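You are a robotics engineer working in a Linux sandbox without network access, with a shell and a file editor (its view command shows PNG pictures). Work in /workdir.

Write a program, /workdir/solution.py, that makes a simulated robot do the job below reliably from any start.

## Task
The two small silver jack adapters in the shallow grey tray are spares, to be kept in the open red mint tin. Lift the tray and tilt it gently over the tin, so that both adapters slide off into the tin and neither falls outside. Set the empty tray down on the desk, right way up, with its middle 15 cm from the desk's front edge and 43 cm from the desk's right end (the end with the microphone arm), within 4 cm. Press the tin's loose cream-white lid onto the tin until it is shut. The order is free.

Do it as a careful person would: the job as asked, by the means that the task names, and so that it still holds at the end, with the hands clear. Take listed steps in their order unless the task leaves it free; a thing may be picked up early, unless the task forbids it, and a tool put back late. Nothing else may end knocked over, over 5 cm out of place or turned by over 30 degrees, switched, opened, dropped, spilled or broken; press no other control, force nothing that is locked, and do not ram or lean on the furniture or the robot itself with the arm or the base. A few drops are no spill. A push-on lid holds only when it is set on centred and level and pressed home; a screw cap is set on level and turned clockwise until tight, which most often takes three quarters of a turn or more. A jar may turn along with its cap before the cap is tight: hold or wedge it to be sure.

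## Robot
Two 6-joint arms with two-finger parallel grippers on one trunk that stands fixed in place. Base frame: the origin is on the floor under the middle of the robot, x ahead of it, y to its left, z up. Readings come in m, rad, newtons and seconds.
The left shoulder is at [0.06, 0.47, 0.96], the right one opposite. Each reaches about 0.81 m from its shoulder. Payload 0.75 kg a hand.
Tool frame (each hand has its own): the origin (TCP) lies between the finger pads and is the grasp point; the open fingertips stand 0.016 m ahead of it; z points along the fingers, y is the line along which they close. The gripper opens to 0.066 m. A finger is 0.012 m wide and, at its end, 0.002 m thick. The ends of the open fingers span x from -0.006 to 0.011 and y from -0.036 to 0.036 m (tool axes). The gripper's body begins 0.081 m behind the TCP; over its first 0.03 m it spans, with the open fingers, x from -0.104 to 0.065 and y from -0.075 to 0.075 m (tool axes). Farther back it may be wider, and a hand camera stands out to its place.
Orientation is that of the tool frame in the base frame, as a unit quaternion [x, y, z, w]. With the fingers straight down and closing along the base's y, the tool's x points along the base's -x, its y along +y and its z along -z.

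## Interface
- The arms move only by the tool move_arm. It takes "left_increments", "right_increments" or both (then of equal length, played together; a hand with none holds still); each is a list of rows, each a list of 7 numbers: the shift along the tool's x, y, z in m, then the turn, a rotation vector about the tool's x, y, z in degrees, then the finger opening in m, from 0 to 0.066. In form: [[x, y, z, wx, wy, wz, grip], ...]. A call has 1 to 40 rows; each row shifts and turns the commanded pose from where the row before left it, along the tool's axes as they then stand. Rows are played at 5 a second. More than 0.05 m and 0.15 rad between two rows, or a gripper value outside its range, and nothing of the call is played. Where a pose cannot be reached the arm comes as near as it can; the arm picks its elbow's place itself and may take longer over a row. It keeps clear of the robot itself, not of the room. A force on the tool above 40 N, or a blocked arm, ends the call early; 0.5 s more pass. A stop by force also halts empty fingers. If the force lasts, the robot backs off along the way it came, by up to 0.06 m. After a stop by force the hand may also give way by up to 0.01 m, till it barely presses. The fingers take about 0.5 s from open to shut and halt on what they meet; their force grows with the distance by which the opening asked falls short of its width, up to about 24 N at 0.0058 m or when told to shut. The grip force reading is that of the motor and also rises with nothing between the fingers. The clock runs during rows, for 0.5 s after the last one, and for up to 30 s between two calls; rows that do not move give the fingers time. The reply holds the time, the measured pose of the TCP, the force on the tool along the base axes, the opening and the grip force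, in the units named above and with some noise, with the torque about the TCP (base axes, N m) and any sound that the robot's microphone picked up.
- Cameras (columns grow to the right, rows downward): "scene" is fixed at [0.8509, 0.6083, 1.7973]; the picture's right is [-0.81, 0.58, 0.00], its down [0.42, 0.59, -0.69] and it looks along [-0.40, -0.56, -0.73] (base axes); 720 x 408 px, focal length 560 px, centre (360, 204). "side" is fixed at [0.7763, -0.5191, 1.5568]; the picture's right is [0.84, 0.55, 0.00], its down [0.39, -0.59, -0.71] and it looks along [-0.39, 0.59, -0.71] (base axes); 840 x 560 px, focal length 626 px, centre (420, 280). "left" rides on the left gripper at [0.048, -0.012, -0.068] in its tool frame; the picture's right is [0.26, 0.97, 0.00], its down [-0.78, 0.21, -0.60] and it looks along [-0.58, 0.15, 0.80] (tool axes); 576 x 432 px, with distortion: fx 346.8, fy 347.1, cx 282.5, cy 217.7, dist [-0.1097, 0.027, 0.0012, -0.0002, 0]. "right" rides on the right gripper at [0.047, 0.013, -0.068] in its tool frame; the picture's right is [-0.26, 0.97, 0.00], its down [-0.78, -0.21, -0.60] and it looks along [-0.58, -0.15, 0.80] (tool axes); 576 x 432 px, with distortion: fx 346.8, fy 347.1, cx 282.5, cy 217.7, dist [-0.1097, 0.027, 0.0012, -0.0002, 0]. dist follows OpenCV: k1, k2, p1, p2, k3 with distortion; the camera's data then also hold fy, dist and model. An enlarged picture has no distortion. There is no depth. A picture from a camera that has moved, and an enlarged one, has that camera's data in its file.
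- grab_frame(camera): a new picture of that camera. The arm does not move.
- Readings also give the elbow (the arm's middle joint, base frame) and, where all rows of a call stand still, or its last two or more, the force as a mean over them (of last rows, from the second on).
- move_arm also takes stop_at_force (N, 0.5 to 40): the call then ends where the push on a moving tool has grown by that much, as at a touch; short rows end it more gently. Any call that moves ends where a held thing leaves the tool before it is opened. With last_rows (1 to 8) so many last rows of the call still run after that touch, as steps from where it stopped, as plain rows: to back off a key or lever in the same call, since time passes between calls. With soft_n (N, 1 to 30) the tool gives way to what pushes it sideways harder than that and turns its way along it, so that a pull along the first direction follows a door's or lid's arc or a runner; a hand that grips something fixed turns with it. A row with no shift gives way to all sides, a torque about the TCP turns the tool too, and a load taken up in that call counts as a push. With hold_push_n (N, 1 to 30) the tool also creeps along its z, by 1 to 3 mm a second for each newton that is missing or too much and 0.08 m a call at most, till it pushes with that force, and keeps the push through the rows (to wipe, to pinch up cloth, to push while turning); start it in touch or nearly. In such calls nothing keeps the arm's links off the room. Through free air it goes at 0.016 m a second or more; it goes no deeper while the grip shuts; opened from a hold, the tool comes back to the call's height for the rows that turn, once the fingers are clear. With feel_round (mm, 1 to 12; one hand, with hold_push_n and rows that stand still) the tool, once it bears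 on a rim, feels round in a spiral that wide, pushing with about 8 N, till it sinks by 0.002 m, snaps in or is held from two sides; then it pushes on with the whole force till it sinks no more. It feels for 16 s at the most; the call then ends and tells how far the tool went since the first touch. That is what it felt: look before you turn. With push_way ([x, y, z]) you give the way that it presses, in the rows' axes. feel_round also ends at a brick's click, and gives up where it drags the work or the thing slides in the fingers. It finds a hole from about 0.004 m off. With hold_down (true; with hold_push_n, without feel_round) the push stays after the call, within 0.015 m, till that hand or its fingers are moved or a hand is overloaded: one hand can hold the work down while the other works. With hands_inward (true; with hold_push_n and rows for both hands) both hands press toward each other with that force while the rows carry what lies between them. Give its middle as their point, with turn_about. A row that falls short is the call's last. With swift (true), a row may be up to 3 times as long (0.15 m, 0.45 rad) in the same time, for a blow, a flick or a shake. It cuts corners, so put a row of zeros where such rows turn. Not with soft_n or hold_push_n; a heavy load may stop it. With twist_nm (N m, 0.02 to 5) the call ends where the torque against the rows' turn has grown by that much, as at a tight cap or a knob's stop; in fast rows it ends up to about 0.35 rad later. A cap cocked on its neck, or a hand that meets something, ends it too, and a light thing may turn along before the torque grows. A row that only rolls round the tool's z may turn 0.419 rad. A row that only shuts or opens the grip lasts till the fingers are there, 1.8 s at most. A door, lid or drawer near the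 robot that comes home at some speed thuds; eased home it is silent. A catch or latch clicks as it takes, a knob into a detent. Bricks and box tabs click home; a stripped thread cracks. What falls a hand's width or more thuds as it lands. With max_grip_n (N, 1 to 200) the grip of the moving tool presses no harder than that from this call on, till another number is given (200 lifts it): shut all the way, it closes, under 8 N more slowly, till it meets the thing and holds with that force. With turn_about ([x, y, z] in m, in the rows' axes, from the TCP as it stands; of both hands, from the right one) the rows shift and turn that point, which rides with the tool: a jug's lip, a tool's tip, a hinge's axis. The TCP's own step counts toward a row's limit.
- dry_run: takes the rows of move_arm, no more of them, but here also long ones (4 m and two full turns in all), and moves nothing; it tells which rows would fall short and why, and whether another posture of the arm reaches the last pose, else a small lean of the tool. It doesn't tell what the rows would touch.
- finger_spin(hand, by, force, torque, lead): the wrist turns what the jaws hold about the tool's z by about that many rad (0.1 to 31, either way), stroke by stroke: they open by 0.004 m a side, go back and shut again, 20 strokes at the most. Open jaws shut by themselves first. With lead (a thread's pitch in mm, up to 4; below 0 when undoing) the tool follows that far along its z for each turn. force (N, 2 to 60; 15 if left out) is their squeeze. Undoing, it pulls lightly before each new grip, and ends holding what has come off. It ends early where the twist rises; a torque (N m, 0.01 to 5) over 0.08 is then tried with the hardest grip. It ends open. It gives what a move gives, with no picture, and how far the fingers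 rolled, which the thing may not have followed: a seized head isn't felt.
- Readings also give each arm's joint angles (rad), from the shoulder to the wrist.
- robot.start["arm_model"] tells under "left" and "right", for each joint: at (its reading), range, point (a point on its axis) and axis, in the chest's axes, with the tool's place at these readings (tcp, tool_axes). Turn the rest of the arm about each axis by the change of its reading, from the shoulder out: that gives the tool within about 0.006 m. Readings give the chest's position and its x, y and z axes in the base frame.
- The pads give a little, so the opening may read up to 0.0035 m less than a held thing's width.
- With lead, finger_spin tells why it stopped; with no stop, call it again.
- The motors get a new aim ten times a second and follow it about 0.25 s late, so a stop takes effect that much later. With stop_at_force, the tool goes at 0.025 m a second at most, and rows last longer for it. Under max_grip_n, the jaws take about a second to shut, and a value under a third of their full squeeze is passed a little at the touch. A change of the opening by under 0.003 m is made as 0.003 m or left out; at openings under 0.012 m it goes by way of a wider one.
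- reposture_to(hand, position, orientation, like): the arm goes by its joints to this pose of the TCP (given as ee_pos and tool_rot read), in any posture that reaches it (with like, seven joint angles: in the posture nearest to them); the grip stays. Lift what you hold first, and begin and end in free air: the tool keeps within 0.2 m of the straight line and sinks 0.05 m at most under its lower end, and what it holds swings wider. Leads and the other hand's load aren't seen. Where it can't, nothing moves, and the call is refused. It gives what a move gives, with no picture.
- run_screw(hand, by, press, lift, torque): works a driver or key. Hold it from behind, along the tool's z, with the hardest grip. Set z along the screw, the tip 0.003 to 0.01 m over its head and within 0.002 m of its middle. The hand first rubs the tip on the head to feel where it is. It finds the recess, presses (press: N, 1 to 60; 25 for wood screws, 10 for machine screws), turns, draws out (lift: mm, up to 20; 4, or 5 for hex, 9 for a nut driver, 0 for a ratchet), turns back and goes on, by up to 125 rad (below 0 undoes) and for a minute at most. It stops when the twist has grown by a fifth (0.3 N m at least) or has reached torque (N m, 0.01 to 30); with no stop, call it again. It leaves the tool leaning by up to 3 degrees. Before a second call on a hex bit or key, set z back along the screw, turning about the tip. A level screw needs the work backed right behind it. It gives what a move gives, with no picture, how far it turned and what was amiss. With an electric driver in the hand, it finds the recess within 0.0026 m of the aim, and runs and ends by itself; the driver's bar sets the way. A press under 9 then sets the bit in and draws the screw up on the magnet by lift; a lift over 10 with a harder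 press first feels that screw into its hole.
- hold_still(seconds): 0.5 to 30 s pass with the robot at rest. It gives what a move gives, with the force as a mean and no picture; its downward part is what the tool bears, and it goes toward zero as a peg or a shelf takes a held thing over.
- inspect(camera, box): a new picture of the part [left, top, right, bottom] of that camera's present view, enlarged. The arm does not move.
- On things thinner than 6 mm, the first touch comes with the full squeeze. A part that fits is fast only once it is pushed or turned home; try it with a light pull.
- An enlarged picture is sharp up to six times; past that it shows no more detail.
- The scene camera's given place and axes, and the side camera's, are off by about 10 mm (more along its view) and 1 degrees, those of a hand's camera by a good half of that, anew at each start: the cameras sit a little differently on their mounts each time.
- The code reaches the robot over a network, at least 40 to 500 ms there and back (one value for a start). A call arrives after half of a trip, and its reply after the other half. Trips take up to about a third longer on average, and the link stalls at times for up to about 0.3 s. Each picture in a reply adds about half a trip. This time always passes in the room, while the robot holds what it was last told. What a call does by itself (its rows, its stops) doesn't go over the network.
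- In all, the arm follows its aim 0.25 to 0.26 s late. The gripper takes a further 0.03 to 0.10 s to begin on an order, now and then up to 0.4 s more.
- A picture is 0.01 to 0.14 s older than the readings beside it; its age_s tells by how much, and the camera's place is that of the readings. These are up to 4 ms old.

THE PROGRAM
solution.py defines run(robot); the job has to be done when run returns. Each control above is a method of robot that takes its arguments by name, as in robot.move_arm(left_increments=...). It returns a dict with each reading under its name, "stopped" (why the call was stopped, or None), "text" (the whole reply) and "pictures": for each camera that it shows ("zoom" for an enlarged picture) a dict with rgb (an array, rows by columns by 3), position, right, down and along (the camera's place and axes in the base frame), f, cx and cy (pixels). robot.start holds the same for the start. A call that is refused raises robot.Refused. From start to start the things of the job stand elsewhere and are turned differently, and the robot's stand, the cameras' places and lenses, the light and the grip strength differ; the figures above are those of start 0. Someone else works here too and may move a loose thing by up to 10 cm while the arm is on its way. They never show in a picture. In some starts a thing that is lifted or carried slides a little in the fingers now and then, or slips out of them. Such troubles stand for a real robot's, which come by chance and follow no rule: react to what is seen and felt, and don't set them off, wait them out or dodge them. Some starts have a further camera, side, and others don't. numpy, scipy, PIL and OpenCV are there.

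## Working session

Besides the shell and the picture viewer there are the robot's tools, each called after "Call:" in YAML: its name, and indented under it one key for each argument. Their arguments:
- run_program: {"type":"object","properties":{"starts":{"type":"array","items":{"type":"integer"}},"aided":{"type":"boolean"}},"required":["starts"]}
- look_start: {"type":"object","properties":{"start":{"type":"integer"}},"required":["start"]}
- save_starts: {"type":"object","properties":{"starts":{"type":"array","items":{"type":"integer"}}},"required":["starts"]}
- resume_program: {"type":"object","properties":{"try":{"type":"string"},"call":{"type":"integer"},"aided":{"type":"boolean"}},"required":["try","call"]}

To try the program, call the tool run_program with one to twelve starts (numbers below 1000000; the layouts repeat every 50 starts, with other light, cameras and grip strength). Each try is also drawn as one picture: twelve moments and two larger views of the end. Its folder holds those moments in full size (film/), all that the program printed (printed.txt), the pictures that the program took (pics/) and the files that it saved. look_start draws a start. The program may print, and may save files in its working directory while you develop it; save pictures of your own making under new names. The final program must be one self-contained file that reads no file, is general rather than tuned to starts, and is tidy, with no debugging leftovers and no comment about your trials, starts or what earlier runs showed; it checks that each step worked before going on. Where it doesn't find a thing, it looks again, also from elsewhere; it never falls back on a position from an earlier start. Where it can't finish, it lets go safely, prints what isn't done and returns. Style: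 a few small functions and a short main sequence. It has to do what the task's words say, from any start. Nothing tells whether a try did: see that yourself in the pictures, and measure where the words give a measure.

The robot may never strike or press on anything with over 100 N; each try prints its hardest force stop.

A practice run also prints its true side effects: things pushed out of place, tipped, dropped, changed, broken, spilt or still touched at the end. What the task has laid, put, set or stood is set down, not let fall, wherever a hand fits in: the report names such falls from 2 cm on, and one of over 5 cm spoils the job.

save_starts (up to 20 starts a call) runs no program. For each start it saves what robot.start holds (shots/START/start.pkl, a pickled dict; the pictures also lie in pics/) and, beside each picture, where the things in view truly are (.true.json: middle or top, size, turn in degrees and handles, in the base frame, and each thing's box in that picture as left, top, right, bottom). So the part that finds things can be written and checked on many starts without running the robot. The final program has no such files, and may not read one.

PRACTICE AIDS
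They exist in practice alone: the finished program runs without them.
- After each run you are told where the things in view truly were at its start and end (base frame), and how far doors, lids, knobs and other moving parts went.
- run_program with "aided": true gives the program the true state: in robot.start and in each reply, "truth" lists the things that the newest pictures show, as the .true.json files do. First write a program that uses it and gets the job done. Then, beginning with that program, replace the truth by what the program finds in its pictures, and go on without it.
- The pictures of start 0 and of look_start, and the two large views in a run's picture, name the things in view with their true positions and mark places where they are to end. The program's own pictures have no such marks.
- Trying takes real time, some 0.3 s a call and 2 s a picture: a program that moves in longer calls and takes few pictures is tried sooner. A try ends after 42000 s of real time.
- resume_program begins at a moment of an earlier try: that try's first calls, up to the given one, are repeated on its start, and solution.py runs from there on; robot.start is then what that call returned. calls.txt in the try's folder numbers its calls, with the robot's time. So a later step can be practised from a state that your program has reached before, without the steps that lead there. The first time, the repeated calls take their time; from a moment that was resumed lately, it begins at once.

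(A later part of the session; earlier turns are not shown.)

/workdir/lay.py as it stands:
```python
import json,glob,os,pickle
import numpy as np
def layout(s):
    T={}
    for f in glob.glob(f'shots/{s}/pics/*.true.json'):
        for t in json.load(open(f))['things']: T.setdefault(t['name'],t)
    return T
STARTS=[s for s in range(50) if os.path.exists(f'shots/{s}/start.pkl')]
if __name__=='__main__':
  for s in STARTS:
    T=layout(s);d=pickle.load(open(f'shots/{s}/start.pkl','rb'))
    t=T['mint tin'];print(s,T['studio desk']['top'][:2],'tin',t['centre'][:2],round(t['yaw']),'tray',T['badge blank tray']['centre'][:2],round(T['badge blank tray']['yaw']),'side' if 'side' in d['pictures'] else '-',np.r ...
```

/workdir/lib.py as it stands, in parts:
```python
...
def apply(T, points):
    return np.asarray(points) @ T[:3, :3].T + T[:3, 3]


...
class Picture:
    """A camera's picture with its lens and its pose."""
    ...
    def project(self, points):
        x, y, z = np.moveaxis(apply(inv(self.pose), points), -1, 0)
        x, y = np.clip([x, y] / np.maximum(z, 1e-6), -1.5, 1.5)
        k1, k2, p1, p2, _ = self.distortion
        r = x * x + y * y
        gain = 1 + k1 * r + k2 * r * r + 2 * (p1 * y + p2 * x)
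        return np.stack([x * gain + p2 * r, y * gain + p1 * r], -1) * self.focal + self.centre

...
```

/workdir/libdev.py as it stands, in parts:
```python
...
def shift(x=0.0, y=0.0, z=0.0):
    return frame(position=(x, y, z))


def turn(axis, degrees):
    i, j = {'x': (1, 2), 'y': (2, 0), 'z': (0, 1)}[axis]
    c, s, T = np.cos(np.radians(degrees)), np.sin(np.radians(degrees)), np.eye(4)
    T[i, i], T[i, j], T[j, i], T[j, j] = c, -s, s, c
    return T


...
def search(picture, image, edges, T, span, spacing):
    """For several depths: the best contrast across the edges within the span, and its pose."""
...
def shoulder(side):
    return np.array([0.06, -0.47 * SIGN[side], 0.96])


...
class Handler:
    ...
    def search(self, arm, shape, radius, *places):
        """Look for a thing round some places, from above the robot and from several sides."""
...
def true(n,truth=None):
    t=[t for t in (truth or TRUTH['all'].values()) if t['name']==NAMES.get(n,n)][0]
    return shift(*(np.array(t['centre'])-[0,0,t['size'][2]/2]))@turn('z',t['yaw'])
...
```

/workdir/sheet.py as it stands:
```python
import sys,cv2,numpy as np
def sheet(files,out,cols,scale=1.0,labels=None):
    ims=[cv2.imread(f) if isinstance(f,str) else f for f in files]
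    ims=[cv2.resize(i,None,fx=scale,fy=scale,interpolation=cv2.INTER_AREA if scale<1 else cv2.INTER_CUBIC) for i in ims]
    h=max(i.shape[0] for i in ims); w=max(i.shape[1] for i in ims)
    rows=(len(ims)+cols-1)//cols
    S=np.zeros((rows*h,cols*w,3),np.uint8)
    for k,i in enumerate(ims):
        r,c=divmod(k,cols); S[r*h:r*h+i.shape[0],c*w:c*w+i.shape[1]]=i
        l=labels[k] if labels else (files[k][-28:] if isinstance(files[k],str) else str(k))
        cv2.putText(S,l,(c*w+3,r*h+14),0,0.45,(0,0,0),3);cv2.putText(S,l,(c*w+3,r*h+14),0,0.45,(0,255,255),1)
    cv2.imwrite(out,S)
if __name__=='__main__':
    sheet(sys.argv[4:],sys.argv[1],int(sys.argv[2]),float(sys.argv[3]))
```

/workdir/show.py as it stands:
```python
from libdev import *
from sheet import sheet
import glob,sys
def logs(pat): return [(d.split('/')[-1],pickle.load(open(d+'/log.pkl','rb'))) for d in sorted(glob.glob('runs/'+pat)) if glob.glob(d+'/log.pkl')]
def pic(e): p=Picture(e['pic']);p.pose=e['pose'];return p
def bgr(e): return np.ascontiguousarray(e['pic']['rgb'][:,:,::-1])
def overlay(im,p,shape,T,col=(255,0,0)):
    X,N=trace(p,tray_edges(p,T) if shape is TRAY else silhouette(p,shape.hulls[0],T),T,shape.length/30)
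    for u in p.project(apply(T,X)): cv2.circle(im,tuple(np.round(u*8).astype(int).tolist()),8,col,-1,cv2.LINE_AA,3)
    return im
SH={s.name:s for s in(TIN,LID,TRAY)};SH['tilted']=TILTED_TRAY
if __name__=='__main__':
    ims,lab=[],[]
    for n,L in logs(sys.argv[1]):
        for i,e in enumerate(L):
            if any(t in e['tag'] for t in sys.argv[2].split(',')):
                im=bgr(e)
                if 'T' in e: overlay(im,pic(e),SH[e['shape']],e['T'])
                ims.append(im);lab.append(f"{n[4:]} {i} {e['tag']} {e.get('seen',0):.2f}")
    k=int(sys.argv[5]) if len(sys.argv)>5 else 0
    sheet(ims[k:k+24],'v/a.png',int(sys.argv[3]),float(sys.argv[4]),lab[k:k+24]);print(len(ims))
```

```bash
cd /workdir; ls runs/035_start18; for s in 25 39; do echo == $s; cut -c1-150 runs/035_start$s/trace.txt | grep -v POUR | tail -32; done
```

```text
calls.txt
film
film.png
log.pkl
moves.txt
pics
printed.txt
solution.py
trace.txt
== 25
13 DESK 376,-738,800/0,0,2 tray rel 162,544,0/0,0,90 true 160,540
16 #6 examine tray 0.78 502,-175,793/-1,4,96 G -3,4,-7 E 1,5,-7/6
20 #7 search lid 1.00 499,53,801/-2,3,87 G -1,-1,1 E -1,-47,1/-3
23 #8 search tin 0.91 597,-40,802/-2,3,66 G -14,-1,2 E -1,-51,2/-3
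26 #9 examine lid 0.93 505,80,806/-3,2,87 G -6,3,6 E 5,-20,6/-3
26 ==== STEP survey True [('tin', '598,13,800', 69), ('lid', '500,100,800', -90)]
30 #10 measure_desk tray 0.74 511,-199,790/-1,4,92 G 4,-3,-10 E 11,-18,-10/2
32 #12 marks 7,-12
32 DESK 368,-738,800/0,0,2 tray rel 162,534,0/0,0,90 true 160,540
35 #13 examine tray 0.68 500,-175,793/-1,4,96 G -2,6,-7 E -0,6,-7/6
37 #14 take tray 0.39 515,-178,803/-2,5,95 G 15,-4,11 E 15,2,3/5
46 touch right 2,1,2 5
47 grip right 0.0024
47 took tray right lean 20 to 492,-279,800/0,0,65
59 touch right 1,1,-0 7
65 #15 measure_desk tray 0.76 486,-305,798/-3,2,62 G -3,-2,-2 E 16,-17,-2/2
67 #17 marks 14,-6
67 DESK 369,-735,800/0,0,2 tray rel 132,426,-0/0,0,60 true 130,433
70 #18 examine tin 0.98 598,20,788/4,-3,-105 G 1,-6,-12 E -2,9,-12/6
73 #19 examine tin 0.96 602,21,793/-4,3,75 G -11,-13,-7 E 2,11,-7/6
77 #20 examine tin 0.85 604,-7,811/-4,0,67 G -37,29,11 E 4,-19,11/-2
77 take TROUBLE the tin is out of reach
83 #21 examine tin 0.98 600,20,790/-4,3,75 G -0,-9,-10 E 1,10,-10/6
87 #22 examine tin 0.87 604,-7,811/-4,0,67 G -35,30,11 E 4,-19,11/-2
87 take TROUBLE the tin is out of reach
93 #23 examine tin 0.97 600,20,791/-4,3,75 G -10,-12,-9 E 1,10,-9/6
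97 #24 examine tin 0.85 604,-7,810/-4,0,67 G -35,30,10 E 4,-19,10/-2
97 take TROUBLE the tin is out of reach
103 #25 examine tin 0.97 601,20,791/-4,3,75 G -9,-12,-9 E 1,10,-10/6
107 #26 examine tin 0.84 604,-7,811/-4,0,67 G -33,30,11 E 3,-18,11/-2
107 take TROUBLE the tin is out of reach
110 ==== STEP pour False [('tin', '598,13,800', 69), ('lid', '500,100,800', -90)]
== 39
268 #55 examine lid 0.98 429,-6,862/0,-1,83 G 7,-6,-8 E -1,1,-8/-2
270 #56 take lid 0.91 430,-9,866/-0,1,83 G 1,-3,3 E -0,-2,-4/-2
274 grip left 0.0519
274 took lid left lean 30 to 
286 touch left -1,1,-2 1
289 red_unchanged 0.96
289 ==== STEP shut_tin True [('tin', '428,-7,800', 87), ('lid', '428,-7,870', -95)]
293 #57 examine lid 0.98 426,12,879/-3,-2,89 G -6,-9,9 E -3,19,9/4
297 #58 examine lid 0.95 425,-5,862/0,-1,84 G 6,-5,-8 E -3,1,-8/-1
297 take TROUBLE the lid is out of reach
301 #59 examine lid 0.60 421,8,883/-1,1,86 G -13,-13,13 E -7,16,13/1
302 #60 examine lid 0.50 419,7,885/-0,3,85 G -15,-15,15 E -9,14,15/-0
305 #61 search lid 0.71 627,-17,814/3,-1,95 G -21,2,14 E 200,-10,-56/10
306 #62 search lid 0.69 496,24,815/3,-0,-1 G -6,0,15 E 68,31,-55/-86
309 #63 search lid 0.63 600,59,859/1,3,14 G 21,-1,-11 E 172,66,-11/-71
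310 #64 search lid 0.99 430,31,873/-3,-3,89 G -0,1,3 E 1,37,3/4
313 #65 examine lid 0.99 428,13,877/-4,-2,89 G -5,-6,7 E -1,20,7/4
317 #66 examine lid 0.96 425,-5,863/0,-1,84 G 6,-6,-7 E -3,1,-7/-1
317 take TROUBLE the lid is out of reach
321 #67 examine lid 0.52 419,6,885/-0,3,84 G -15,-16,15 E -9,13,15/-1
322 #68 examine lid 0.24 416,4,887/-1,2,81 G -18,-18,17 E -12,11,17/-4
325 #69 search lid 0.71 624,-17,816/3,-2,96 G -21,2,16 E 196,-10,-54/11
326 #70 search lid 0.69 492,24,818/3,0,-1 G -11,0,18 E 64,31,-52/-86
329 #71 search lid 0.64 590,58,864/1,3,14 G 11,-2,-6 E 162,65,-6/-71
330 #72 search lid 0.99 430,30,873/-3,-3,89 G -0,1,3 E 2,37,3/4
333 #73 examine lid 0.98 428,13,877/-4,-2,89 G -5,-6,7 E -1,20,7/4
337 #74 examine lid 0.96 425,-5,863/1,-1,84 G 6,-6,-7 E -3,1,-7/-1
337 take TROUBLE the lid is out of reach
341 #75 examine lid 0.97 426,12,879/-3,-2,89 G -9,-9,9 E -3,19,9/4
345 #76 examine lid 0.96 425,-5,863/0,-1,84 G 6,-6,-7 E -3,1,-7/-1
345 take TROUBLE the lid is out of reach
346 ==== STEP return_tin False [('tin', '428,-7,800', 87), ('lid', '428,-7,870', -95)]
```

```bash
cd /workdir; for s in 20 38; do echo == $s; cut -c1-170 runs/035_start$s/trace.txt | sed -n '14,75p'; done
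```

```text
== 20
33 DESK 239,-642,800/0,0,-1 tray rel 164,538,0/0,0,89 true 160,540
36 #13 examine tray 0.63 402,-92,785/2,3,91 G -2,-5,-15 E 2,-11,-15/1
38 #14 take tray 0.46 411,-94,800/0,4,89 G 9,-3,15 E 11,-14,0/-1
42 touch right 2,-0,18 2
43 grip TROUBLE the right hand has missed its grasp
43 take TROUBLE the right hand has missed its grasp
50 #15 measure_desk tray 0.73 406,-117,773/1,3,89 G 13,4,-27 E 6,-37,-27/-1
52 #17 marks 8,-13
52 DESK 239,-660,800/0,0,-0 tray rel 162,544,0/0,0,90 true 160,540
55 #18 examine tray 0.59 406,-84,778/-0,4,90 G 4,3,-22 E 6,-4,-22/-0
57 #19 take tray 0.35 416,-98,786/1,3,89 G 9,-13,8 E 16,-17,-14/-1
68 touch right 0,-0,0 7
69 grip right 0.0024
69 took tray right lean 20 to 393,-198,800/0,0,65
73 move TROUBLE the right arm stopped: stopped in row 4 (right hand): the held thing left the tool; the commanded pose is now the measured one
80 #20 measure_desk tray 0.73 406,-124,771/2,3,89 G 14,2,-29 E 4,-37,-29/-1
82 #22 marks 10,-8
82 DESK 235,-641,800/0,0,-1 tray rel 162,520,0/0,0,90 true 162,533
85 #23 examine tray 0.59 403,-99,784/2,3,91 G 0,-5,-16 E 1,-11,-16/1
87 #24 take tray 0.43 417,-104,785/2,4,89 G 14,-5,1 E 15,-17,-15/-1
95 touch right 1,1,1 7
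96 grip right 0.0024
96 took tray right lean 20 to 389,-189,800/0,0,65
99 move TROUBLE the right arm stopped: stopped in row 4 (right hand): the held thing left the tool; the commanded pose is now the measured one
106 #25 measure_desk tray 0.73 406,-132,774/1,3,88 G 12,3,-26 E 6,-37,-26/-1
108 #27 marks 9,-3
108 DESK 237,-657,800/0,0,-1 tray rel 160,528,0/0,0,89 true 160,526
111 #28 examine tray 0.62 406,-99,778/-0,4,89 G 6,6,-22 E 6,-5,-22/0
113 #29 take tray 0.35 416,-112,786/1,3,89 G 10,-13,8 E 16,-17,-14/-0
120 touch right 1,0,1 3
121 grip right 0.0024
121 took tray right lean 20 to 395,-197,800/0,0,65
130 touch right 2,2,2 2
136 #30 measure_desk tray 0.77 385,-218,777/0,4,65 G 9,-3,-23 E 3,-36,-23/-1
138 #32 marks 13,2
138 DESK 234,-645,800/0,0,-1 tray rel 144,430,0/0,0,66 true 142,439
142 #33 examine tin 0.94 361,67,795/-0,0,-51 G -8,3,-5 E 3,-3,-5/-0
144 #34 take tin 0.19 378,46,799/1,0,-53 G 17,-20,4 E -39,57,-1/1
144 take TROUBLE the tin is not seen where it should be
147 ==== STEP pour False [('tin', '416,-11,800', -54), ('lid', '400,200,800', -90)]
== 38
33 DESK 213,-663,800/0,0,-2 tray rel 160,544,-0/0,0,90 true 160,540
36 #13 examine tray 0.74 401,-133,794/2,-2,86 G -1,-5,-6 E 1,-4,-6/-4
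38 #14 take tray 0.48 396,-133,792/2,-2,86 G -5,1,-2 E -4,-3,-8/-4
49 touch right 1,1,-9 10
50 grip right 0.0023
50 took tray right lean 20 to 387,-247,800/0,0,65
63 touch right 1,-0,1 6
69 #15 measure_desk tray 0.72 383,-248,783/1,1,68 G 6,2,-17 E -5,9,-17/-3
71 #17 marks 12,-9
71 DESK 214,-655,800/0,0,-2 tray rel 152,414,0/0,0,71 true 149,413
75 #18 examine tin 0.88 549,83,789/-0,-3,94 G -1,3,-11 E 2,2,-11/-4
77 #19 take tin 0.44 557,93,796/-0,4,-84 G 8,10,7 E 11,12,-4/-2
80 grip left 0.0019
80 took tin left lean 40 to 430,-0,800/0,0,-95
91 touch left 1,-1,2 8
97 #20 examine tin 0.98 419,-7,789/0,3,-96 G 1,2,-11 E 2,3,-11/-4
101 #21 examine tray 0.75 389,-258,793/3,-2,67 G -1,-5,-7 E -0,-2,-7/-4
103 #22 take tray 0.42 387,-251,775/3,-2,66 G -1,7,-19 E -1,5,-25/-5
113 touch right 1,0,-2 8
114 grip right 0.0023
114 took tray right lean 25 to 462,-11,947/-65,0,84
117 #23 tilt_tray tin 0.94 401,-12,786/0,-2,83 G 3,-5,-14 E -15,-2,-14/-5
127 #24 tilt_tray tin 0.92 401,-11,786/0,-2,83 G -0,1,0 E -15,-1,-14/-5
128 POUR 65 68 tin 416,-11 lip 2,-9 gap 40 ad ['-12,-15,120', '16,-18,126']
129 #25 tilt_tray tilted 0.74 440,-19,945/-68,1,83 G -4,10,14 E -16,-8,-11/-4
132 #26 tilt_tray tin 0.75 401,-11,786/0,-2,83 G 0,0,0 E -15,-1,-14/-5
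133 POUR 70 70 tin 416,-11 lip -8,-9 gap 24 ad ['-21,-15,103', '7,-19,110']
134 #27 tilt_tray tilted 0.80 438,-30,928/-69,-1,84 G -1,-2,-2 E -16,-10,-13/-4
137 #28 tilt_tray tin 0.70 401,-11,786/0,-2,84 G 0,0,-0 E -15,-1,-14/-4
138 POUR 78 78 tin 416,-11 lip -3,-8 gap 21 ad ['-17,-15,99', '12,-17,106']
139 #29 tilt_tray tilted 0.80 433,-27,925/-78,-2,84 G -3,3,-1 E -15,-11,-14/-4
142 #30 tilt_tray tin 0.65 401,-11,786/0,-3,83 G 0,-0,-0 E -15,-1,-14/-5
143 POUR 86 86 tin 416,-11 lip -2,-7 gap 12 ad ['-16,-12,89', '12,-13,97']
144 #31 tilt_tray tilted 0.83 424,-25,917/-86,-2,84 G -3,2,-2 E -15,-11,-15/-5
147 #32 tilt_tray tin 0.63 402,-17,786/-2,5,85 G 0,-6,-1 E -15,-1,-14/-4
148 POUR 93 93 tin 416,-13 lip -1,-7 gap 17 ad ['-12,-11,93', '-0,1,8']
149 #33 tilt_tray tilted 0.82 419,-24,922/-93,-3,84 G 0,-11,-2 E -15,-9,-14/-5
152 #34 tilt_tray tin 0.57 402,-17,785/-2,4,85 G 0,0,-0 E -15,-1,-15/-4
153 POUR 100 102 tin 416,-13 lip 10,-8 gap 14 ad ['-8,-12,94', '-0,1,8']
154 #35 tilt_tray tilted 0.82 416,-16,916/-102,4,85 G 1,1,-6 E -12,-12,-20/-3
154 SOUND heard: thud
157 #36 tilt_tray tin 0.55 400,-16,785/-1,3,85 G -2,0,-0 E -15,-2,-15/-4
158 POUR 107 109 tin 414,-12 lip 15,-9 gap 19 ad ['2,10,8', '-1,-2,8']
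159 #37 tilt_tray tilted 0.87 406,2,932/-109,5,84 G -2,12,10 E -15,-1,-9/-4
162 #38 tilt_tray tin 0.43 400,-15,786/-1,3,85 G -0,1,1 E -15,-1,-14/-4
163 POUR 114 115 tin 414,-12 lip 12,-9 gap 7 ad ['2,10,8', '-1,-2,8']
164 #39 tilt_tray tilted 0.94 401,-3,916/-115,5,84 G -1,-1,-6 E -15,-2,-12/-5
167 #40 tilt_tray tin 0.50 399,-12,788/-0,1,85 G -1,3,2 E -15,0,-12/-4
168 POUR 120 121 tin 414,-12 lip 13,-8 gap 11 ad ['2,10,8', '-1,-2,8']
169 #41 tilt_tray tilted 0.97 396,-1,919/-121,3,85 G -2,3,-4 E -14,-2,-12/-5
182 touch right -0,2,1 15
189 #42 measure_desk tray 0.64 379,-256,784/1,1,65 G 8,2,-16 E -7,8,-16/-3
191 #44 marks None
191 DESK 213,-653,800/0,0,-2 tray rel 148,404,0/0,0,68 true 146,406
191 ==== STEP pour True [('tin', '414,-12,800', -91), ('lid', '400,150,800', -90)]
194 #45 examine tray 0.74 385,-265,793/3,-2,64 G -3,-3,-7 E -1,-2,-7/-4
196 #46 take tray 0.20 367,-258,781/3,-0,64 G -18,8,-13 E -18,6,-19/-4
196 take TROUBLE the tray is not seen where it should be
199 move TROUBLE the right arm stopped: stopped in row 3 (right hand): the force on the tool passed its limit at 40 N (the readings are from after the stop); the commande
201 move TROUBLE the right arm stopped: stopped in row 4 (right hand): the arm was blocked (forearm on something outside); the commanded pose is now the measured one
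203 move TROUBLE the right arm stopped: stopped in row 4 (right hand): the arm was blocked (forearm on something outside); the commanded pose is now the measured one
204 move TROUBLE the right arm stopped: stopped in row 6 (right hand): the force on the tool passed its limit at 40 N (the readings are from after the stop); the commande
```

```bash
cd /workdir; awk '$1>=186 && $1<=215' runs/035_start38/moves.txt | cut -c1-210; sed -n '76,90p' runs/035_start38/trace.txt | cut -c1-200; sed -n '197,207p' runs/035_start38/calls.txt | cut -c1-260
```

```text
186 l park<use<measure_desk pose 242.1,299.3,1018.8 cmd-pose -2,1,1 F [5, -5, -1] q [44, -27, 0, 124, -1, 73, 4] lag [-0.4, -0.4, 0.0, 0.2, 0.4, -0.4] w 0.0657
187 r measure_desk<g<pour pose 160.3,-356.6,1169.8 cmd-pose -2,1,4 F [4, 1, -8] q [52, -36, 0, 100, -3, 114, 35] lag [2.0, 0.1, -1.0, -0.8, 0.7, 1.7] w 0.0
192 r examine<take<g pose 283.6,-300.2,926.7 cmd-pose -1,-2,-5 F [0, 0, 6] q [37, -21, 0, 141, 0, 39, 4] lag [0.5, 0.8, 0.2, -1.6, 0.2, 1.4] w 0.0657
195 r take<g<carry pose 428.5,-205.1,877.1 cmd-pose 0,-1,-2 F [-15, -8, 0] q [27, 33, 0, 80, 20, 80, -133] lag [0.3, 0.4, -0.5, -1.0, 0.5, 0.4] w 0.0308
197 r set_fingers<let_go<clear pose 428.9,-204.4,877.2 cmd-pose -0,-2,-2 F [-15, -8, 0] q [27, 33, 0, 80, 20, 80, -133] lag [0.2, -0.1, 0.2, -1.0, -0.2, 0.4] w 0.0555
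198 r nudge<let_go<clear pose 430.9,-210.5,914.4 cmd-pose 8,-1,30 F [-12, -4, -17] q [26, 32, 0, 75, 20, 89, -131] lag [-0.2, -3.3, -1.2, -0.8, 0.1, 0.7] w 0.0555
200 r set_fingers<let_go<clear pose 422.3,-211.0,912.5 cmd-pose -1,-0,-1 F [-14, -5, -2] q [27, 30, 0, 79, 20, 86, -126] lag [0.1, -0.2, 0.4, -0.1, -0.2, 0.1] w 0.0657
202 r set_fingers<let_go<clear pose 417.2,-214.0,916.6 cmd-pose 0,-0,0 F [0, -1, 0] q [27, 30, 0, 78, 20, 89, -126] lag [0.0, -0.1, -0.0, -0.1, -0.0, 0.0] w 0.0657
205 r set_fingers<let_go<clear pose 356.1,-242.1,938.3 cmd-pose -1,-0,0 F [-17, -8, -4] q [26, 17, 0, 95, 21, 85, -100] lag [-0.0, -0.1, 0.2, -0.0, -0.0, -0.0] w 0.0251
207 r set_fingers<let_go<clear pose 349.0,-245.2,940.8 cmd-pose 0,-0,0 F [-1, 0, 0] q [27, 17, 0, 95, 21, 88, -100] lag [-0.1, 0.1, -0.1, 0.0, 0.2, 0.1] w 0.0502
209 r set_fingers<let_go<clear pose 341.7,-248.8,943.8 cmd-pose -0,-0,0 F [0, -1, 1] q [27, 17, 0, 95, 21, 91, -100] lag [0.0, 0.0, -0.1, -0.1, 0.2, 0.2] w 0.0661
212 r park<clear<attempt pose 220.9,-279.1,967.1 cmd-pose -1,-1,3 F [8, 7, 1] q [52, -27, 0, 135, -3, 58, 13] lag [0.3, -1.1, 0.3, -0.4, -0.1, 0.7] w 0.0657
213 r measure_desk<g<place_tray pose 158.3,-354.0,1171.4 cmd-pose -0,0,3 F [-3, -3, -10] q [54, -35, 0, 99, -3, 114, 36] lag [0.4, 0.1, -0.7, -0.2, 0.5, 0.9] w 0.0
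204 measure_desk TROUBLE the right arm stopped: stopped in row 6 (right hand): the force on the tool passed its limit at 40 N (the readings are from after the stop); the commanded pose is now the meas
206 move TROUBLE the right arm stopped: stopped in row 4 (right hand): the arm was blocked (forearm on something outside); the commanded pose is now the measured one
208 move TROUBLE the right arm stopped: stopped in row 4 (right hand): the arm was blocked (forearm on something outside); the commanded pose is now the measured one
210 move TROUBLE the right arm stopped: stopped in row 4 (right hand): the arm was blocked (forearm on something outside); the commanded pose is now the measured one
211 move TROUBLE the right arm stopped: stopped in row 7 (right hand): the arm was blocked; the commanded pose is now the measured one
211 measure_desk TROUBLE the right arm stopped: stopped in row 7 (right hand): the arm was blocked; the commanded pose is now the measured one
215 #47 measure_desk tray 0.64 378,-257,783/1,1,65 G 8,3,-17 E -8,7,-17/-3
217 #49 marks None
217 DESK 213,-654,800/0,0,-2 tray rel 148,404,0/0,0,68 true 146,406
220 #50 examine tray 0.72 390,-261,790/1,-0,63 G 0,1,-10 E 5,3,-10/-5
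222 #51 take tray 0.31 377,-259,801/2,-1,64 G -14,2,11 E -9,4,1/-4
232 touch right -1,1,-2 14
233 grip right 0.0023
233 took tray right lean 20 to 394,-235,800/0,0,65
246 touch right 1,3,0 18
197 247.2 s move_arm
198 249.0 s move_arm
199 250.1 s move_arm
200 251.5 s move_arm
201 252.8 s move_arm
202 254.2 s move_arm
203 255.5 s move_arm
204 257.3 s move_arm
205 258.9 s move_arm
206 260.1 s move_arm
207 261.7 s move_arm
```

View /workdir/runs/035_start38/film.png

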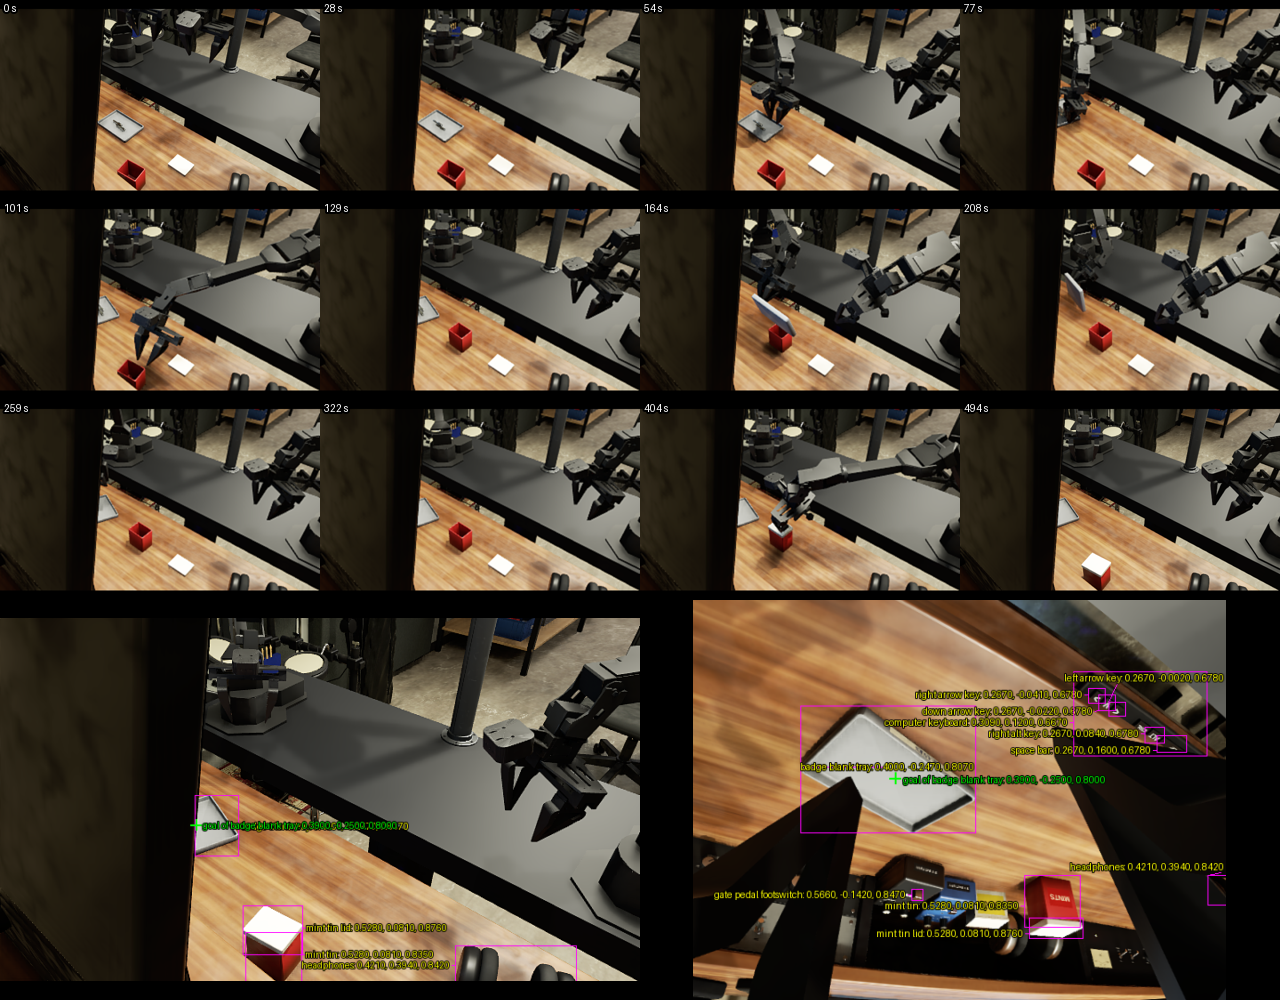

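View /workdir/shots/38/pics/000_side.png

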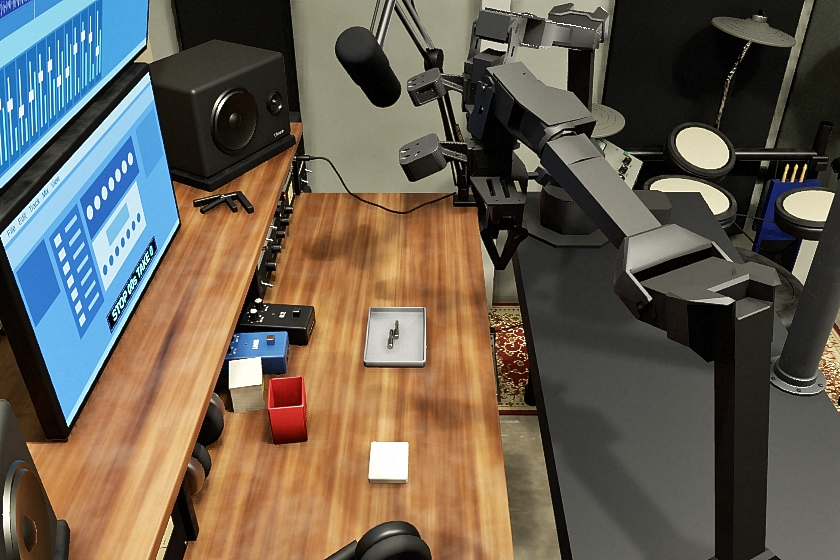

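```bash
cd /workdir; python3 - <<'E'
import json,glob
for s in (38,0):
  for f in glob.glob(f'shots/{s}/pics/*.true.json'):
    for t in json.load(open(f))['things']:
        if 'micro' in t['name']: print(s,f[-15:],t)
E
ls runs/035_start38/film; cat shots/38/pics/000_side.json
```

```text
38 _side.true.json {'name': 'microphone boom', 'centre': [0.422, -0.286, 1.223], 'handles': [[0.369, -0.429, 1.233]], 'moves': 'turns', 'axis': [0.94, -0.34, 0.0], 'pivot': [0.337, -0.517, 1.15], 'now': 45.0, 'shut_open': [-5.0, 45.0], 'box': [335, 0, 444, 108]}
38 scene.true.json {'name': 'microphone boom', 'centre': [0.422, -0.286, 1.223], 'handles': [[0.369, -0.429, 1.233]], 'moves': 'turns', 'axis': [0.94, -0.34, 0.0], 'pivot': [0.337, -0.517, 1.15], 'now': 45.0, 'shut_open': [-5.0, 45.0]}
38 right.true.json {'name': 'microphone boom', 'centre': [0.422, -0.286, 1.223], 'handles': [[0.369, -0.429, 1.233]], 'moves': 'turns', 'axis': [0.94, -0.34, 0.0], 'pivot': [0.337, -0.517, 1.15], 'now': 45.0, 'shut_open': [-5.0, 45.0]}
38 _left.true.json {'name': 'microphone boom', 'centre': [0.422, -0.286, 1.223], 'handles': [[0.369, -0.429, 1.233]], 'moves': 'turns', 'axis': [0.94, -0.34, 0.0], 'pivot': [0.337, -0.517, 1.15], 'now': 45.0, 'shut_open': [-5.0, 45.0]}
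0 _side.true.json {'name': 'microphone boom', 'centre': [0.522, -0.336, 1.223], 'handles': [[0.469, -0.479, 1.233]], 'moves': 'turns', 'axis': [0.94, -0.34, 0.0], 'pivot': [0.437, -0.567, 1.15], 'now': 45.0, 'shut_open': [-5.0, 45.0], 'box': [0, 190, 400, 506]}
0 scene.true.json {'name': 'microphone boom', 'centre': [0.522, -0.336, 1.223], 'handles': [[0.469, -0.479, 1.233]], 'moves': 'turns', 'axis': [0.94, -0.34, 0.0], 'pivot': [0.437, -0.567, 1.15], 'now': 45.0, 'shut_open': [-5.0, 45.0], 'box': [192, 0, 230, 89]}
0 right.true.json {'name': 'microphone boom', 'centre': [0.522, -0.336, 1.223], 'handles': [[0.469, -0.479, 1.233]], 'moves': 'turns', 'axis': [0.94, -0.34, 0.0], 'pivot': [0.437, -0.567, 1.15], 'now': 45.0, 'shut_open': [-5.0, 45.0]}
0 _left.true.json {'name': 'microphone boom', 'centre': [0.522, -0.336, 1.223], 'handles': [[0.469, -0.479, 1.233]], 'moves': 'turns', 'axis': [0.94, -0.34, 0.0], 'pivot': [0.437, -0.567, 1.15], 'now': 45.0, 'shut_open': [-5.0, 45.0]}
00_0s.png
01_28s.png
02_54s.png
03_77s.png
04_101s.png
05_129s.png
06_164s.png
07_208s.png
08_259s.png
09_322s.png
10_404s.png
11_494s.png
{"position": [0.3485, 0.9037, 1.6155], "right": [-1.0, -0.0063, 0.0], "down": [-0.0035, 0.5549, -0.8319], "along": [0.0052, -0.8319, -0.5549], "f": 769.3, "cx": 420.0, "cy": 280.0, "age_s": 0.032}
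```

```bash
cd /workdir; cat > t37.py <<'E'
from show import *
from lay import layout,STARTS
xs,ys,zs=np.arange(-.22,.22,.005),np.arange(-.66,-.05,.005),np.arange(.9,1.42,.005)
G=np.stack(np.meshgrid(xs,ys,zs,indexing='ij'),-1).reshape(-1,3)
dark=np.zeros(len(G));n=np.zeros(len(G))
for s in STARTS:
    d=pickle.load(open(f'shots/{s}/start.pkl','rb'));o=np.r_[layout(s)['studio desk']['top'][:2],0]
    for c in ('side','scene'):
        p=Picture(d['pictures'][c]);im=p.rgb.max(2);px=p.project(G+o);h,w=im.shape
        ok=(px[:,0]>0)&(px[:,0]<w-1)&(px[:,1]>0)&(px[:,1]<h-1)&(apply(inv(p.pose),G+o)[:,2]>.1)
        q=px[ok].round().astype(int);rgb=p.rgb[q[:,1],q[:,0]]
        n[ok]+=1;dark[ok]+=(rgb.max(1)<85)&(np.ptp(rgb,axis=1)<22)
F=(dark/np.maximum(n,1)*(n>12)).reshape(len(xs),len(ys),len(zs));np.save('v/mic.npy',F)
ims=[]
for a in range(3):
    m=F.max(a);m=np.clip((m-.6)/.4,0,1)*255
    m=m.T[::-1]
    ims.append(cv2.resize(m.astype(np.uint8),None,fx=4,fy=4,interpolation=cv2.INTER_NEAREST))
H=max(i.shape[0] for i in ims)
cv2.imwrite('v/a.png',np.hstack([np.pad(i,((0,H-i.shape[0]),(0,10)),constant_values=128) for i in ims]))
for z in np.arange(1.0,1.4,.02):
    k=int(round((z-.9)/.005));i,j=np.nonzero(F[:,:,k]>.88);m=ys[j]>-.4
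    if m.any(): print('%.2f'%z,m.sum(),'x %.3f %.3f'%(xs[i[m]].min(),xs[i[m]].max()),'y %.3f %.3f'%(ys[j[m]].min(),ys[j[m]].max()))
E
python3 t37.py
```

```text
1.16 26 x -0.020 0.005 y -0.345 -0.320
1.18 88 x -0.025 0.015 y -0.360 -0.295
1.20 138 x -0.015 0.025 y -0.360 -0.265
1.22 170 x -0.010 0.035 y -0.355 -0.240
1.24 183 x -0.005 0.045 y -0.330 -0.220
1.26 156 x 0.000 0.050 y -0.325 -0.220
1.28 67 x 0.010 0.050 y -0.295 -0.235
1.30 1 x -0.030 -0.030 y -0.375 -0.375
1.32 6 x -0.020 -0.010 y -0.385 -0.375
```

View /workdir/v/a.png

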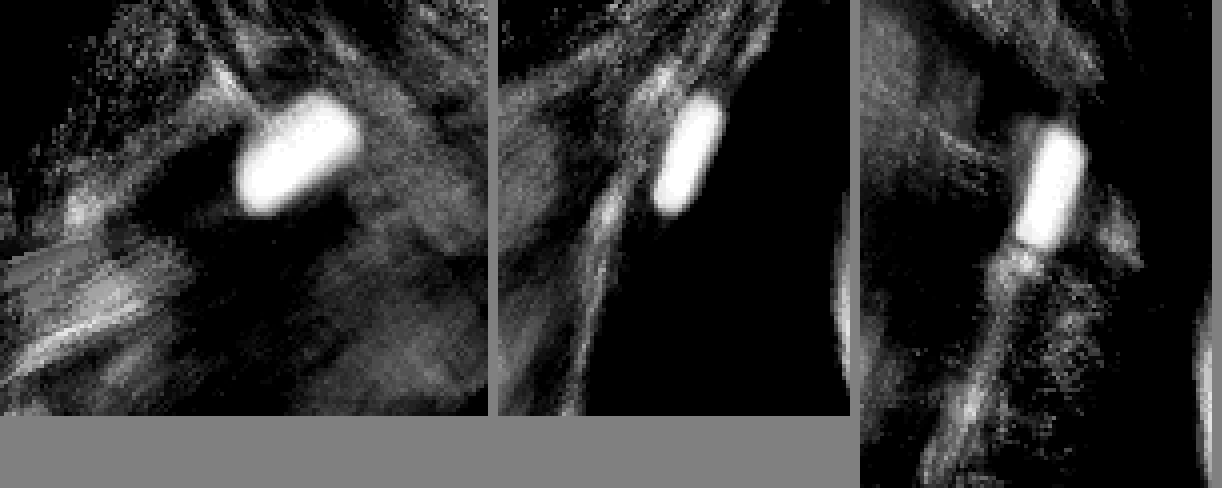

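```bash
cd /workdir; cat > t38.py <<'E'
from libdev import *
from lay import layout
import glob,re,collections
MIC=np.linspace((-.005,-.332,1.178),(.028,-.25,1.255),8)
def links(q):
    A=shift(*shoulder('right'))@turn('z',q[0])@turn('y',q[1])@shift(.0596,0,.3);B=A@turn('y',q[2])@shift(z=.3);C=B@turn('z',q[3])@turn('y',q[4])@shift(z=.12)
    return np.linspace(A[:3,3],B[:3,3],20),np.linspace(B[:3,3],C[:3,3],8)
D=collections.defaultdict(list)
for f in sorted(glob.glob('runs/03*/moves.txt')):
    s=int(re.search(r'start(\d+)',f).group(1));o=np.r_[layout(s)['studio desk']['top'][:2],0]
    for l in open(f):
        w=l.split()
        if w[1]!='r': continue
        q=eval(re.search(r'q (\[.*?\])',l).group(1));del q[2]
        d=[norm(L[:,None]-(MIC+o),axis=2).min() for L in links(q)]
        D[w[2]].append((round(min(d)*1000),round(d[1]*1000),f[5:-10],w[0],q))
for k,v in sorted(D.items(),key=lambda kv:min(kv[1])): print(k,len(v),min(v))
E
python3 t38.py | head -32
```

```text
set_fingers<let_go<clear 15 (47, 66, '035_start38', '205', [26, 17, 95, 21, 85, -100])
nudge<let_go<clear 8 (51, 129, '035_start38', '198', [26, 32, 75, 20, 89, -131])
take<g<carry 39 (71, 148, '035_start38', '195', [27, 33, 80, 20, 80, -133])
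put<carry<place_tray 27 (87, 181, '035_start38', '249', [32, 39, 72, 18, 83, -129])
nudge<settle<touch_down 147 (90, 169, '035_start38', '226', [30, 34, 84, 19, 74, -131])
nudge<settle<put 50 (91, 185, '035_start38', '248', [32, 39, 74, 18, 79, -130])
nudge<settle<lift 74 (94, 177, '035_start38', '235', [30, 35, 84, 19, 73, -131])
lift<carry<place_tray 30 (94, 177, '035_start38', '236', [30, 35, 84, 19, 73, -131])
above<<lambda><g 27 (98, 152, '034_start20', '191', [43, 36, 70, 34, 53, 102])
nudge<sink<touch_down 484 (98, 184, '035_start38', '227', [30, 36, 84, 19, 74, -131])
touch_down<g<take 45 (100, 187, '035_start38', '232', [30, 36, 85, 19, 72, -132])
set_fingers<grip<g 49 (100, 187, '035_start38', '233', [30, 36, 85, 20, 72, -132])
take<g<pour 14 (104, 111, '033_start36', '108', [23, 38, 69, 16, 88, 45])
nudge<follow<carry 22 (104, 205, '035_start38', '237', [32, 41, 76, 19, 77, -131])
touch_down<g<put 44 (104, 205, '035_start38', '246', [32, 41, 76, 19, 75, -131])
set_fingers<put<carry 31 (104, 205, '035_start38', '247', [32, 41, 76, 19, 75, -131])
put<tilt_tray<pour 13 (108, 117, '034_start20', '183', [31, 18, 105, 11, 71, 50])
look_into_tin<shut_tin<attempt 16 (120, 169, '035_start39', '200', [43, 33, 72, 33, 54, 103])
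nudge<follow<tilt_tray 90 (124, 140, '034_start20', '173', [31, 20, 107, 11, 66, 50])
lift<tilt_tray<pour 13 (124, 162, '033_start38', '109', [18, 23, 105, 20, 72, 32])
nudge<settle<above 3 (127, 174, '033_start38', '173', [44, 31, 77, 34, 50, 102])
nudge<settle<look_into_tin 1 (128, 178, '035_start38', '270', [44, 32, 76, 34, 51, 102])
let_go<clear<attempt 2 (136, 161, '033_start0', '108', [7, 36, 80, 16, 87, 25])
tilt_tray<pour<g 89 (137, 150, '033_start18', '190', [20, 33, 87, 5, 73, 39])
set_fingers<put<tilt_tray 13 (138, 164, '034_start20', '181', [31, 23, 108, 12, 62, 49])
examine<take<g 64 (154, 154, '035_start20', '34', [48, 3, 118, -1, 40, 3])
park<clear<attempt 11 (155, 155, '035_start20', '76', [52, 8, 108, -2, 44, 3])
examine<survey<attempt 19 (157, 157, '035_start20', '14', [48, 0, 120, -1, 39, 3])
nudge<carry<place_tray 9 (165, 219, '032_start38', '50', [47, 28, 98, -21, 49, 85])
examine<return_tin<attempt 3 (166, 177, '034_start6', '316', [42, 30, 68, -1, 60, 2])
nudge<settle<take 10 (172, 213, '034_start6', '297', [39, 32, 83, 46, 45, -73])
lift<carry<return_tin 3 (174, 215, '034_start6', '302', [39, 32, 84, 47, 44, -75])
```

```bash
cd /workdir; awk '$1>=215' runs/035_start18/trace.txt | cut -c1-150; awk '$1>=37 && $1<=44 || $1>=68 && $1<=74' runs/035_start20/moves.txt | cut -c1-190
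```

```text
217 touch right 1,0,-7 3
218 grip right 0.0023
218 took tray right lean 20 to 488,-241,800/0,0,65
232 touch right 1,1,-0 14
239 #52 measure_desk tray 0.77 478,-233,791/1,-1,68 G 2,-1,-9 E -8,12,-9/0
241 #54 marks None
241 DESK 334,-659,800/0,0,0 tray rel 144,426,0/0,0,68 true 146,425
241 ==== STEP place_tray True [('tin', '429,3,800', -98), ('lid', '500,150,800', -90)]
245 #55 examine tin 0.95 430,0,795/-2,-3,-94 G -8,4,-5 E 2,-1,-5/4
250 #56 look_into_tin tin 0.93 427,5,793/-3,1,-100 G -2,5,-7 E 0,2,-7/-2
251 #57 rings 7
256 #58 examine lid 0.98 500,151,795/-2,-3,-86 G 6,-1,-5 E 1,2,-5/4
258 #59 take lid 0.94 503,143,801/-2,-4,-86 G 2,-8,6 E 3,-6,1/4
270 touch left 1,-1,2 10
271 grip left 0.052
271 took lid left lean 20 to 430,0,895/0,0,-94
274 #60 shut_tin lid 0.65 503,146,824/-2,0,-86 G 0,1,-2 E 4,-6,1/4
278 #61 shut_tin lid 0.64 435,1,898/0,0,-94 G 0,-0,-0 E 2,-6,1/3
279 #62 shut_tin tin 0.33 425,-5,802/-3,-2,-95 G -4,-5,-0 E -2,-7,2/3
282 #63 shut_tin lid 0.63 431,-3,889/-3,-2,-95 G -0,0,-0 E 2,-7,2/3
283 #64 shut_tin tin 0.27 426,-4,802/-2,-1,-95 G 1,1,0 E -1,-6,2/3
287 #65 shut_tin lid 0.65 430,-2,888/-2,-1,-96 G 0,-0,0 E 2,-7,2/3
288 #66 shut_tin tin 0.29 426,-4,802/-3,-2,-96 G -0,-0,-0 E -1,-6,2/2
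292 SOUND heard: snap
295 touch left 1,0,-0 6
310 touch left -0,-1,-4 6
318 press 28 None
322 #67 examine lid 0.96 426,4,866/-2,-3,-95 G 6,-4,-4 E -2,1,-4/4
324 #68 take lid 0.92 427,-2,871/-3,-4,-95 G 1,-6,5 E -1,-6,1/4
329 grip left 0.052
329 took lid left lean 20 to 
332 move TROUBLE the left arm stopped: stopped in row 1 (left hand): the held thing left the tool; the commanded pose is now the measured one
338 #69 examine lid 0.99 445,28,863/-2,-3,-100 G 7,-6,-7 E -3,-0,-7/4
340 #70 take lid 0.92 446,23,872/-2,-4,-101 G 1,-6,9 E -2,-6,2/3
346 grip left 0.052
346 took lid left lean 20 to 426,-4,895/0,0,-96
349 #71 shut_tin lid 0.65 447,23,898/-2,-3,-100 G 1,-1,4 E 0,-6,2/3
353 #72 shut_tin lid 0.60 426,-4,897/0,-0,-96 G -0,0,-0 E 1,-6,0/3
354 #73 shut_tin tin 0.40 426,-3,826/-0,-1,-94 G 0,1,24 E -2,-6,-0/3
359 #74 shut_tin lid 0.61 426,-1,913/-0,-0,-95 G -0,0,0 E 1,-6,1/3
360 #75 shut_tin tin 0.38 427,-2,838/1,-3,-92 G 0,0,12 E -1,-7,-4/3
363 #76 shut_tin lid 0.64 426,1,924/1,-3,-92 G 0,-0,-0 E 2,-6,1/3
364 #77 shut_tin tin 0.37 428,-4,849/1,-5,-89 G 1,-1,11 E 0,-8,-3/4
367 #78 shut_tin lid 0.67 426,4,934/1,-5,-89 G -0,0,-0 E 3,-6,1/3
368 #79 shut_tin tin 0.37 427,-1,864/1,-6,-87 G -1,3,14 E 1,-6,0/3
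371 #80 shut_tin lid 0.67 426,7,950/1,-6,-87 G -0,-0,-0 E 3,-6,2/3
372 #81 shut_tin tin 0.37 426,1,879/-0,-7,-86 G -1,2,15 E -0,-6,0/2
384 touch_down TROUBLE the left hand feels nothing to rest on
396 touch left -2,-1,-0 1
403 #82 examine lid 0.96 443,27,866/-2,-3,-100 G 4,-1,-4 E -1,-1,-4/3
405 #83 take lid 0.93 442,22,872/-2,-4,-100 G -0,-5,6 E -1,-7,2/3
412 grip left 0.052
412 took lid left lean 20 to 426,-4,895/0,0,-96
414 move TROUBLE the left arm stopped: stopped in row 1 (left hand): the held thing left the tool; the commanded pose is now the measured one
420 #84 examine lid 1.00 447,41,863/0,-4,-121 G 7,-7,-7 E -1,-1,-7/4
422 #85 take lid 0.96 446,37,876/-1,-5,-122 G -1,-4,13 E -2,-6,6/3
426 grip left 0.0517
426 took lid left lean 30 to 426,-4,895/0,0,-96
429 #86 shut_tin lid 0.79 445,36,898/-2,-4,-122 G 2,1,-2 E -1,-7,5/2
433 #87 shut_tin lid 0.70 426,-3,901/0,0,-96 G -0,-0,0 E 2,-7,3/3
434 #88 shut_tin tin 0.24 425,-1,832/-0,-1,-96 G -1,3,26 E -1,-6,4/1
437 #89 shut_tin lid 0.71 425,1,918/-0,-0,-96 G -0,0,0 E 2,-7,3/3
438 #90 shut_tin tin 0.23 423,2,844/-1,-1,-95 G -2,3,12 E -1,-6,-1/2
442 #91 shut_tin lid 0.72 425,4,933/-1,-1,-96 G 0,-0,-0 E 2,-7,3/2
443 #92 shut_tin tin 0.22 422,4,859/-2,-2,-95 G -1,2,15 E -1,-7,-1/1
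447 #93 shut_tin lid 0.73 424,7,948/-2,-2,-95 G -0,0,0 E 2,-7,4/3
448 #94 shut_tin tin 0.22 420,6,873/-2,-3,-95 G -1,2,14 E -1,-7,-1/1
456 #95 shut_tin lid 0.74 424,10,964/-2,-3,-95 G 0,0,0 E 2,-7,4/3
457 #96 shut_tin tin 0.19 419,7,888/-2,-4,-95 G -1,1,14 E -2,-6,-2/1
471 touch left 1,-2,0 4
475 ==== STEP shut_tin False [('tin', '448,41,800', -123), ('lid', '448,41,870', -125)]
37 r take<g<carry pose 391.3,-17.3,863.8 cmd-pose 0,2,-2 F [-12, -22, 0] q [60, 43, 0, 64, -18, 67, 65] lag [0.1, 0.5, -0.5, -0.2, 0.1, 0.5] w 0.03
39 r nudge<settle<touch_down pose 406.5,-17.7,841.5 cmd-pose 3,-0,-5 F [-13, -19, 3] q [59, 46, 0, 62, -21, 66, 67] lag [-0.1, 0.8, -0.4, -0.5, -0.3, 0.5] w 0.0297
40 r nudge<sink<touch_down pose 408.3,-17.9,841.1 cmd-pose 0,-4,-12 F [-1, 0, 8] q [59, 47, 0, 62, -21, 66, 67] lag [-0.2, 1.0, 0.5, -0.1, -0.4, 0.1] w 0.0297
41 r nudge<sink<touch_down pose 408.9,-18.6,839.8 cmd-pose -1,-4,-15 F [-6, -8, 8] q [59, 47, 0, 62, -21, 66, 67] lag [-0.1, 1.2, 0.7, -0.2, -0.5, -0.3] w 0.0297
42 r touch_down<g<take pose 409.0,-18.9,839.6 cmd-pose 0,1,-3 F [-7, -10, 2] q [59, 47, 0, 62, -21, 66, 67] lag [0.1, 0.5, -0.3, -0.4, -0.1, 0.3] w 0.03
43 r set_fingers<grip<g pose 409.3,-18.7,839.8 cmd-pose 0,1,-3 F [-9, -14, 1] q [59, 47, 0, 62, -21, 66, 67] lag [0.1, 0.4, -0.1, -0.2, -0.3, -0.0] w 0.0
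44 r set_fingers<let_go<clear pose 409.2,-18.7,839.8 cmd-pose 0,1,-3 F [-7, -9, -1] q [59, 47, 0, 62, -21, 66, 67] lag [0.1, 0.4, -0.0, -0.3, -0.3, 0.1] w 0.0249
68 r touch_down<g<take pose 413.8,-22.6,823.2 cmd-pose 1,-4,-6 F [3, 6, 7] q [58, 47, 0, 64, -20, 63, 66] lag [-0.2, 0.5, 0.2, -0.3, 0.1, 0.4] w 0.0309
69 r set_fingers<grip<g pose 414.1,-23.0,823.4 cmd-pose 0,-3,-6 F [-1, -1, 6] q [58, 47, 0, 64, -20, 63, 66] lag [-0.2, 0.6, 0.1, -0.1, 0.2, 0.1] w 0.0024
70 r nudge<settle<lift pose 412.0,-25.5,826.4 cmd-pose 6,5,25 F [-1, -2, -9] q [58, 47, 0, 63, -20, 64, 66] lag [-0.2, -2.3, -0.5, -0.2, -0.1, 0.0] w 0.0024
71 r nudge<settle<lift pose 413.9,-22.7,833.4 cmd-pose 6,5,26 F [-2, -3, -11] q [58, 47, 0, 63, -19, 64, 66] lag [-0.1, -2.4, -0.1, -0.6, -0.5, 0.2] w 0.0024
72 r lift<carry<place_tray pose 413.8,-22.4,833.9 cmd-pose 6,4,25 F [-1, 0, -9] q [58, 47, 0, 63, -19, 64, 66] lag [-0.1, -2.4, -0.1, -0.6, -0.4, 0.1] w 0.0024
74 r set_fingers<let_go<clear pose 419.7,-69.2,840.7 cmd-pose -1,0,-0 F [-3, -7, 0] q [55, 41, 0, 73, -22, 62, 77] lag [-0.0, 0.0, -0.1, 0.3, 0.1, -0.2] w 0.0249
```

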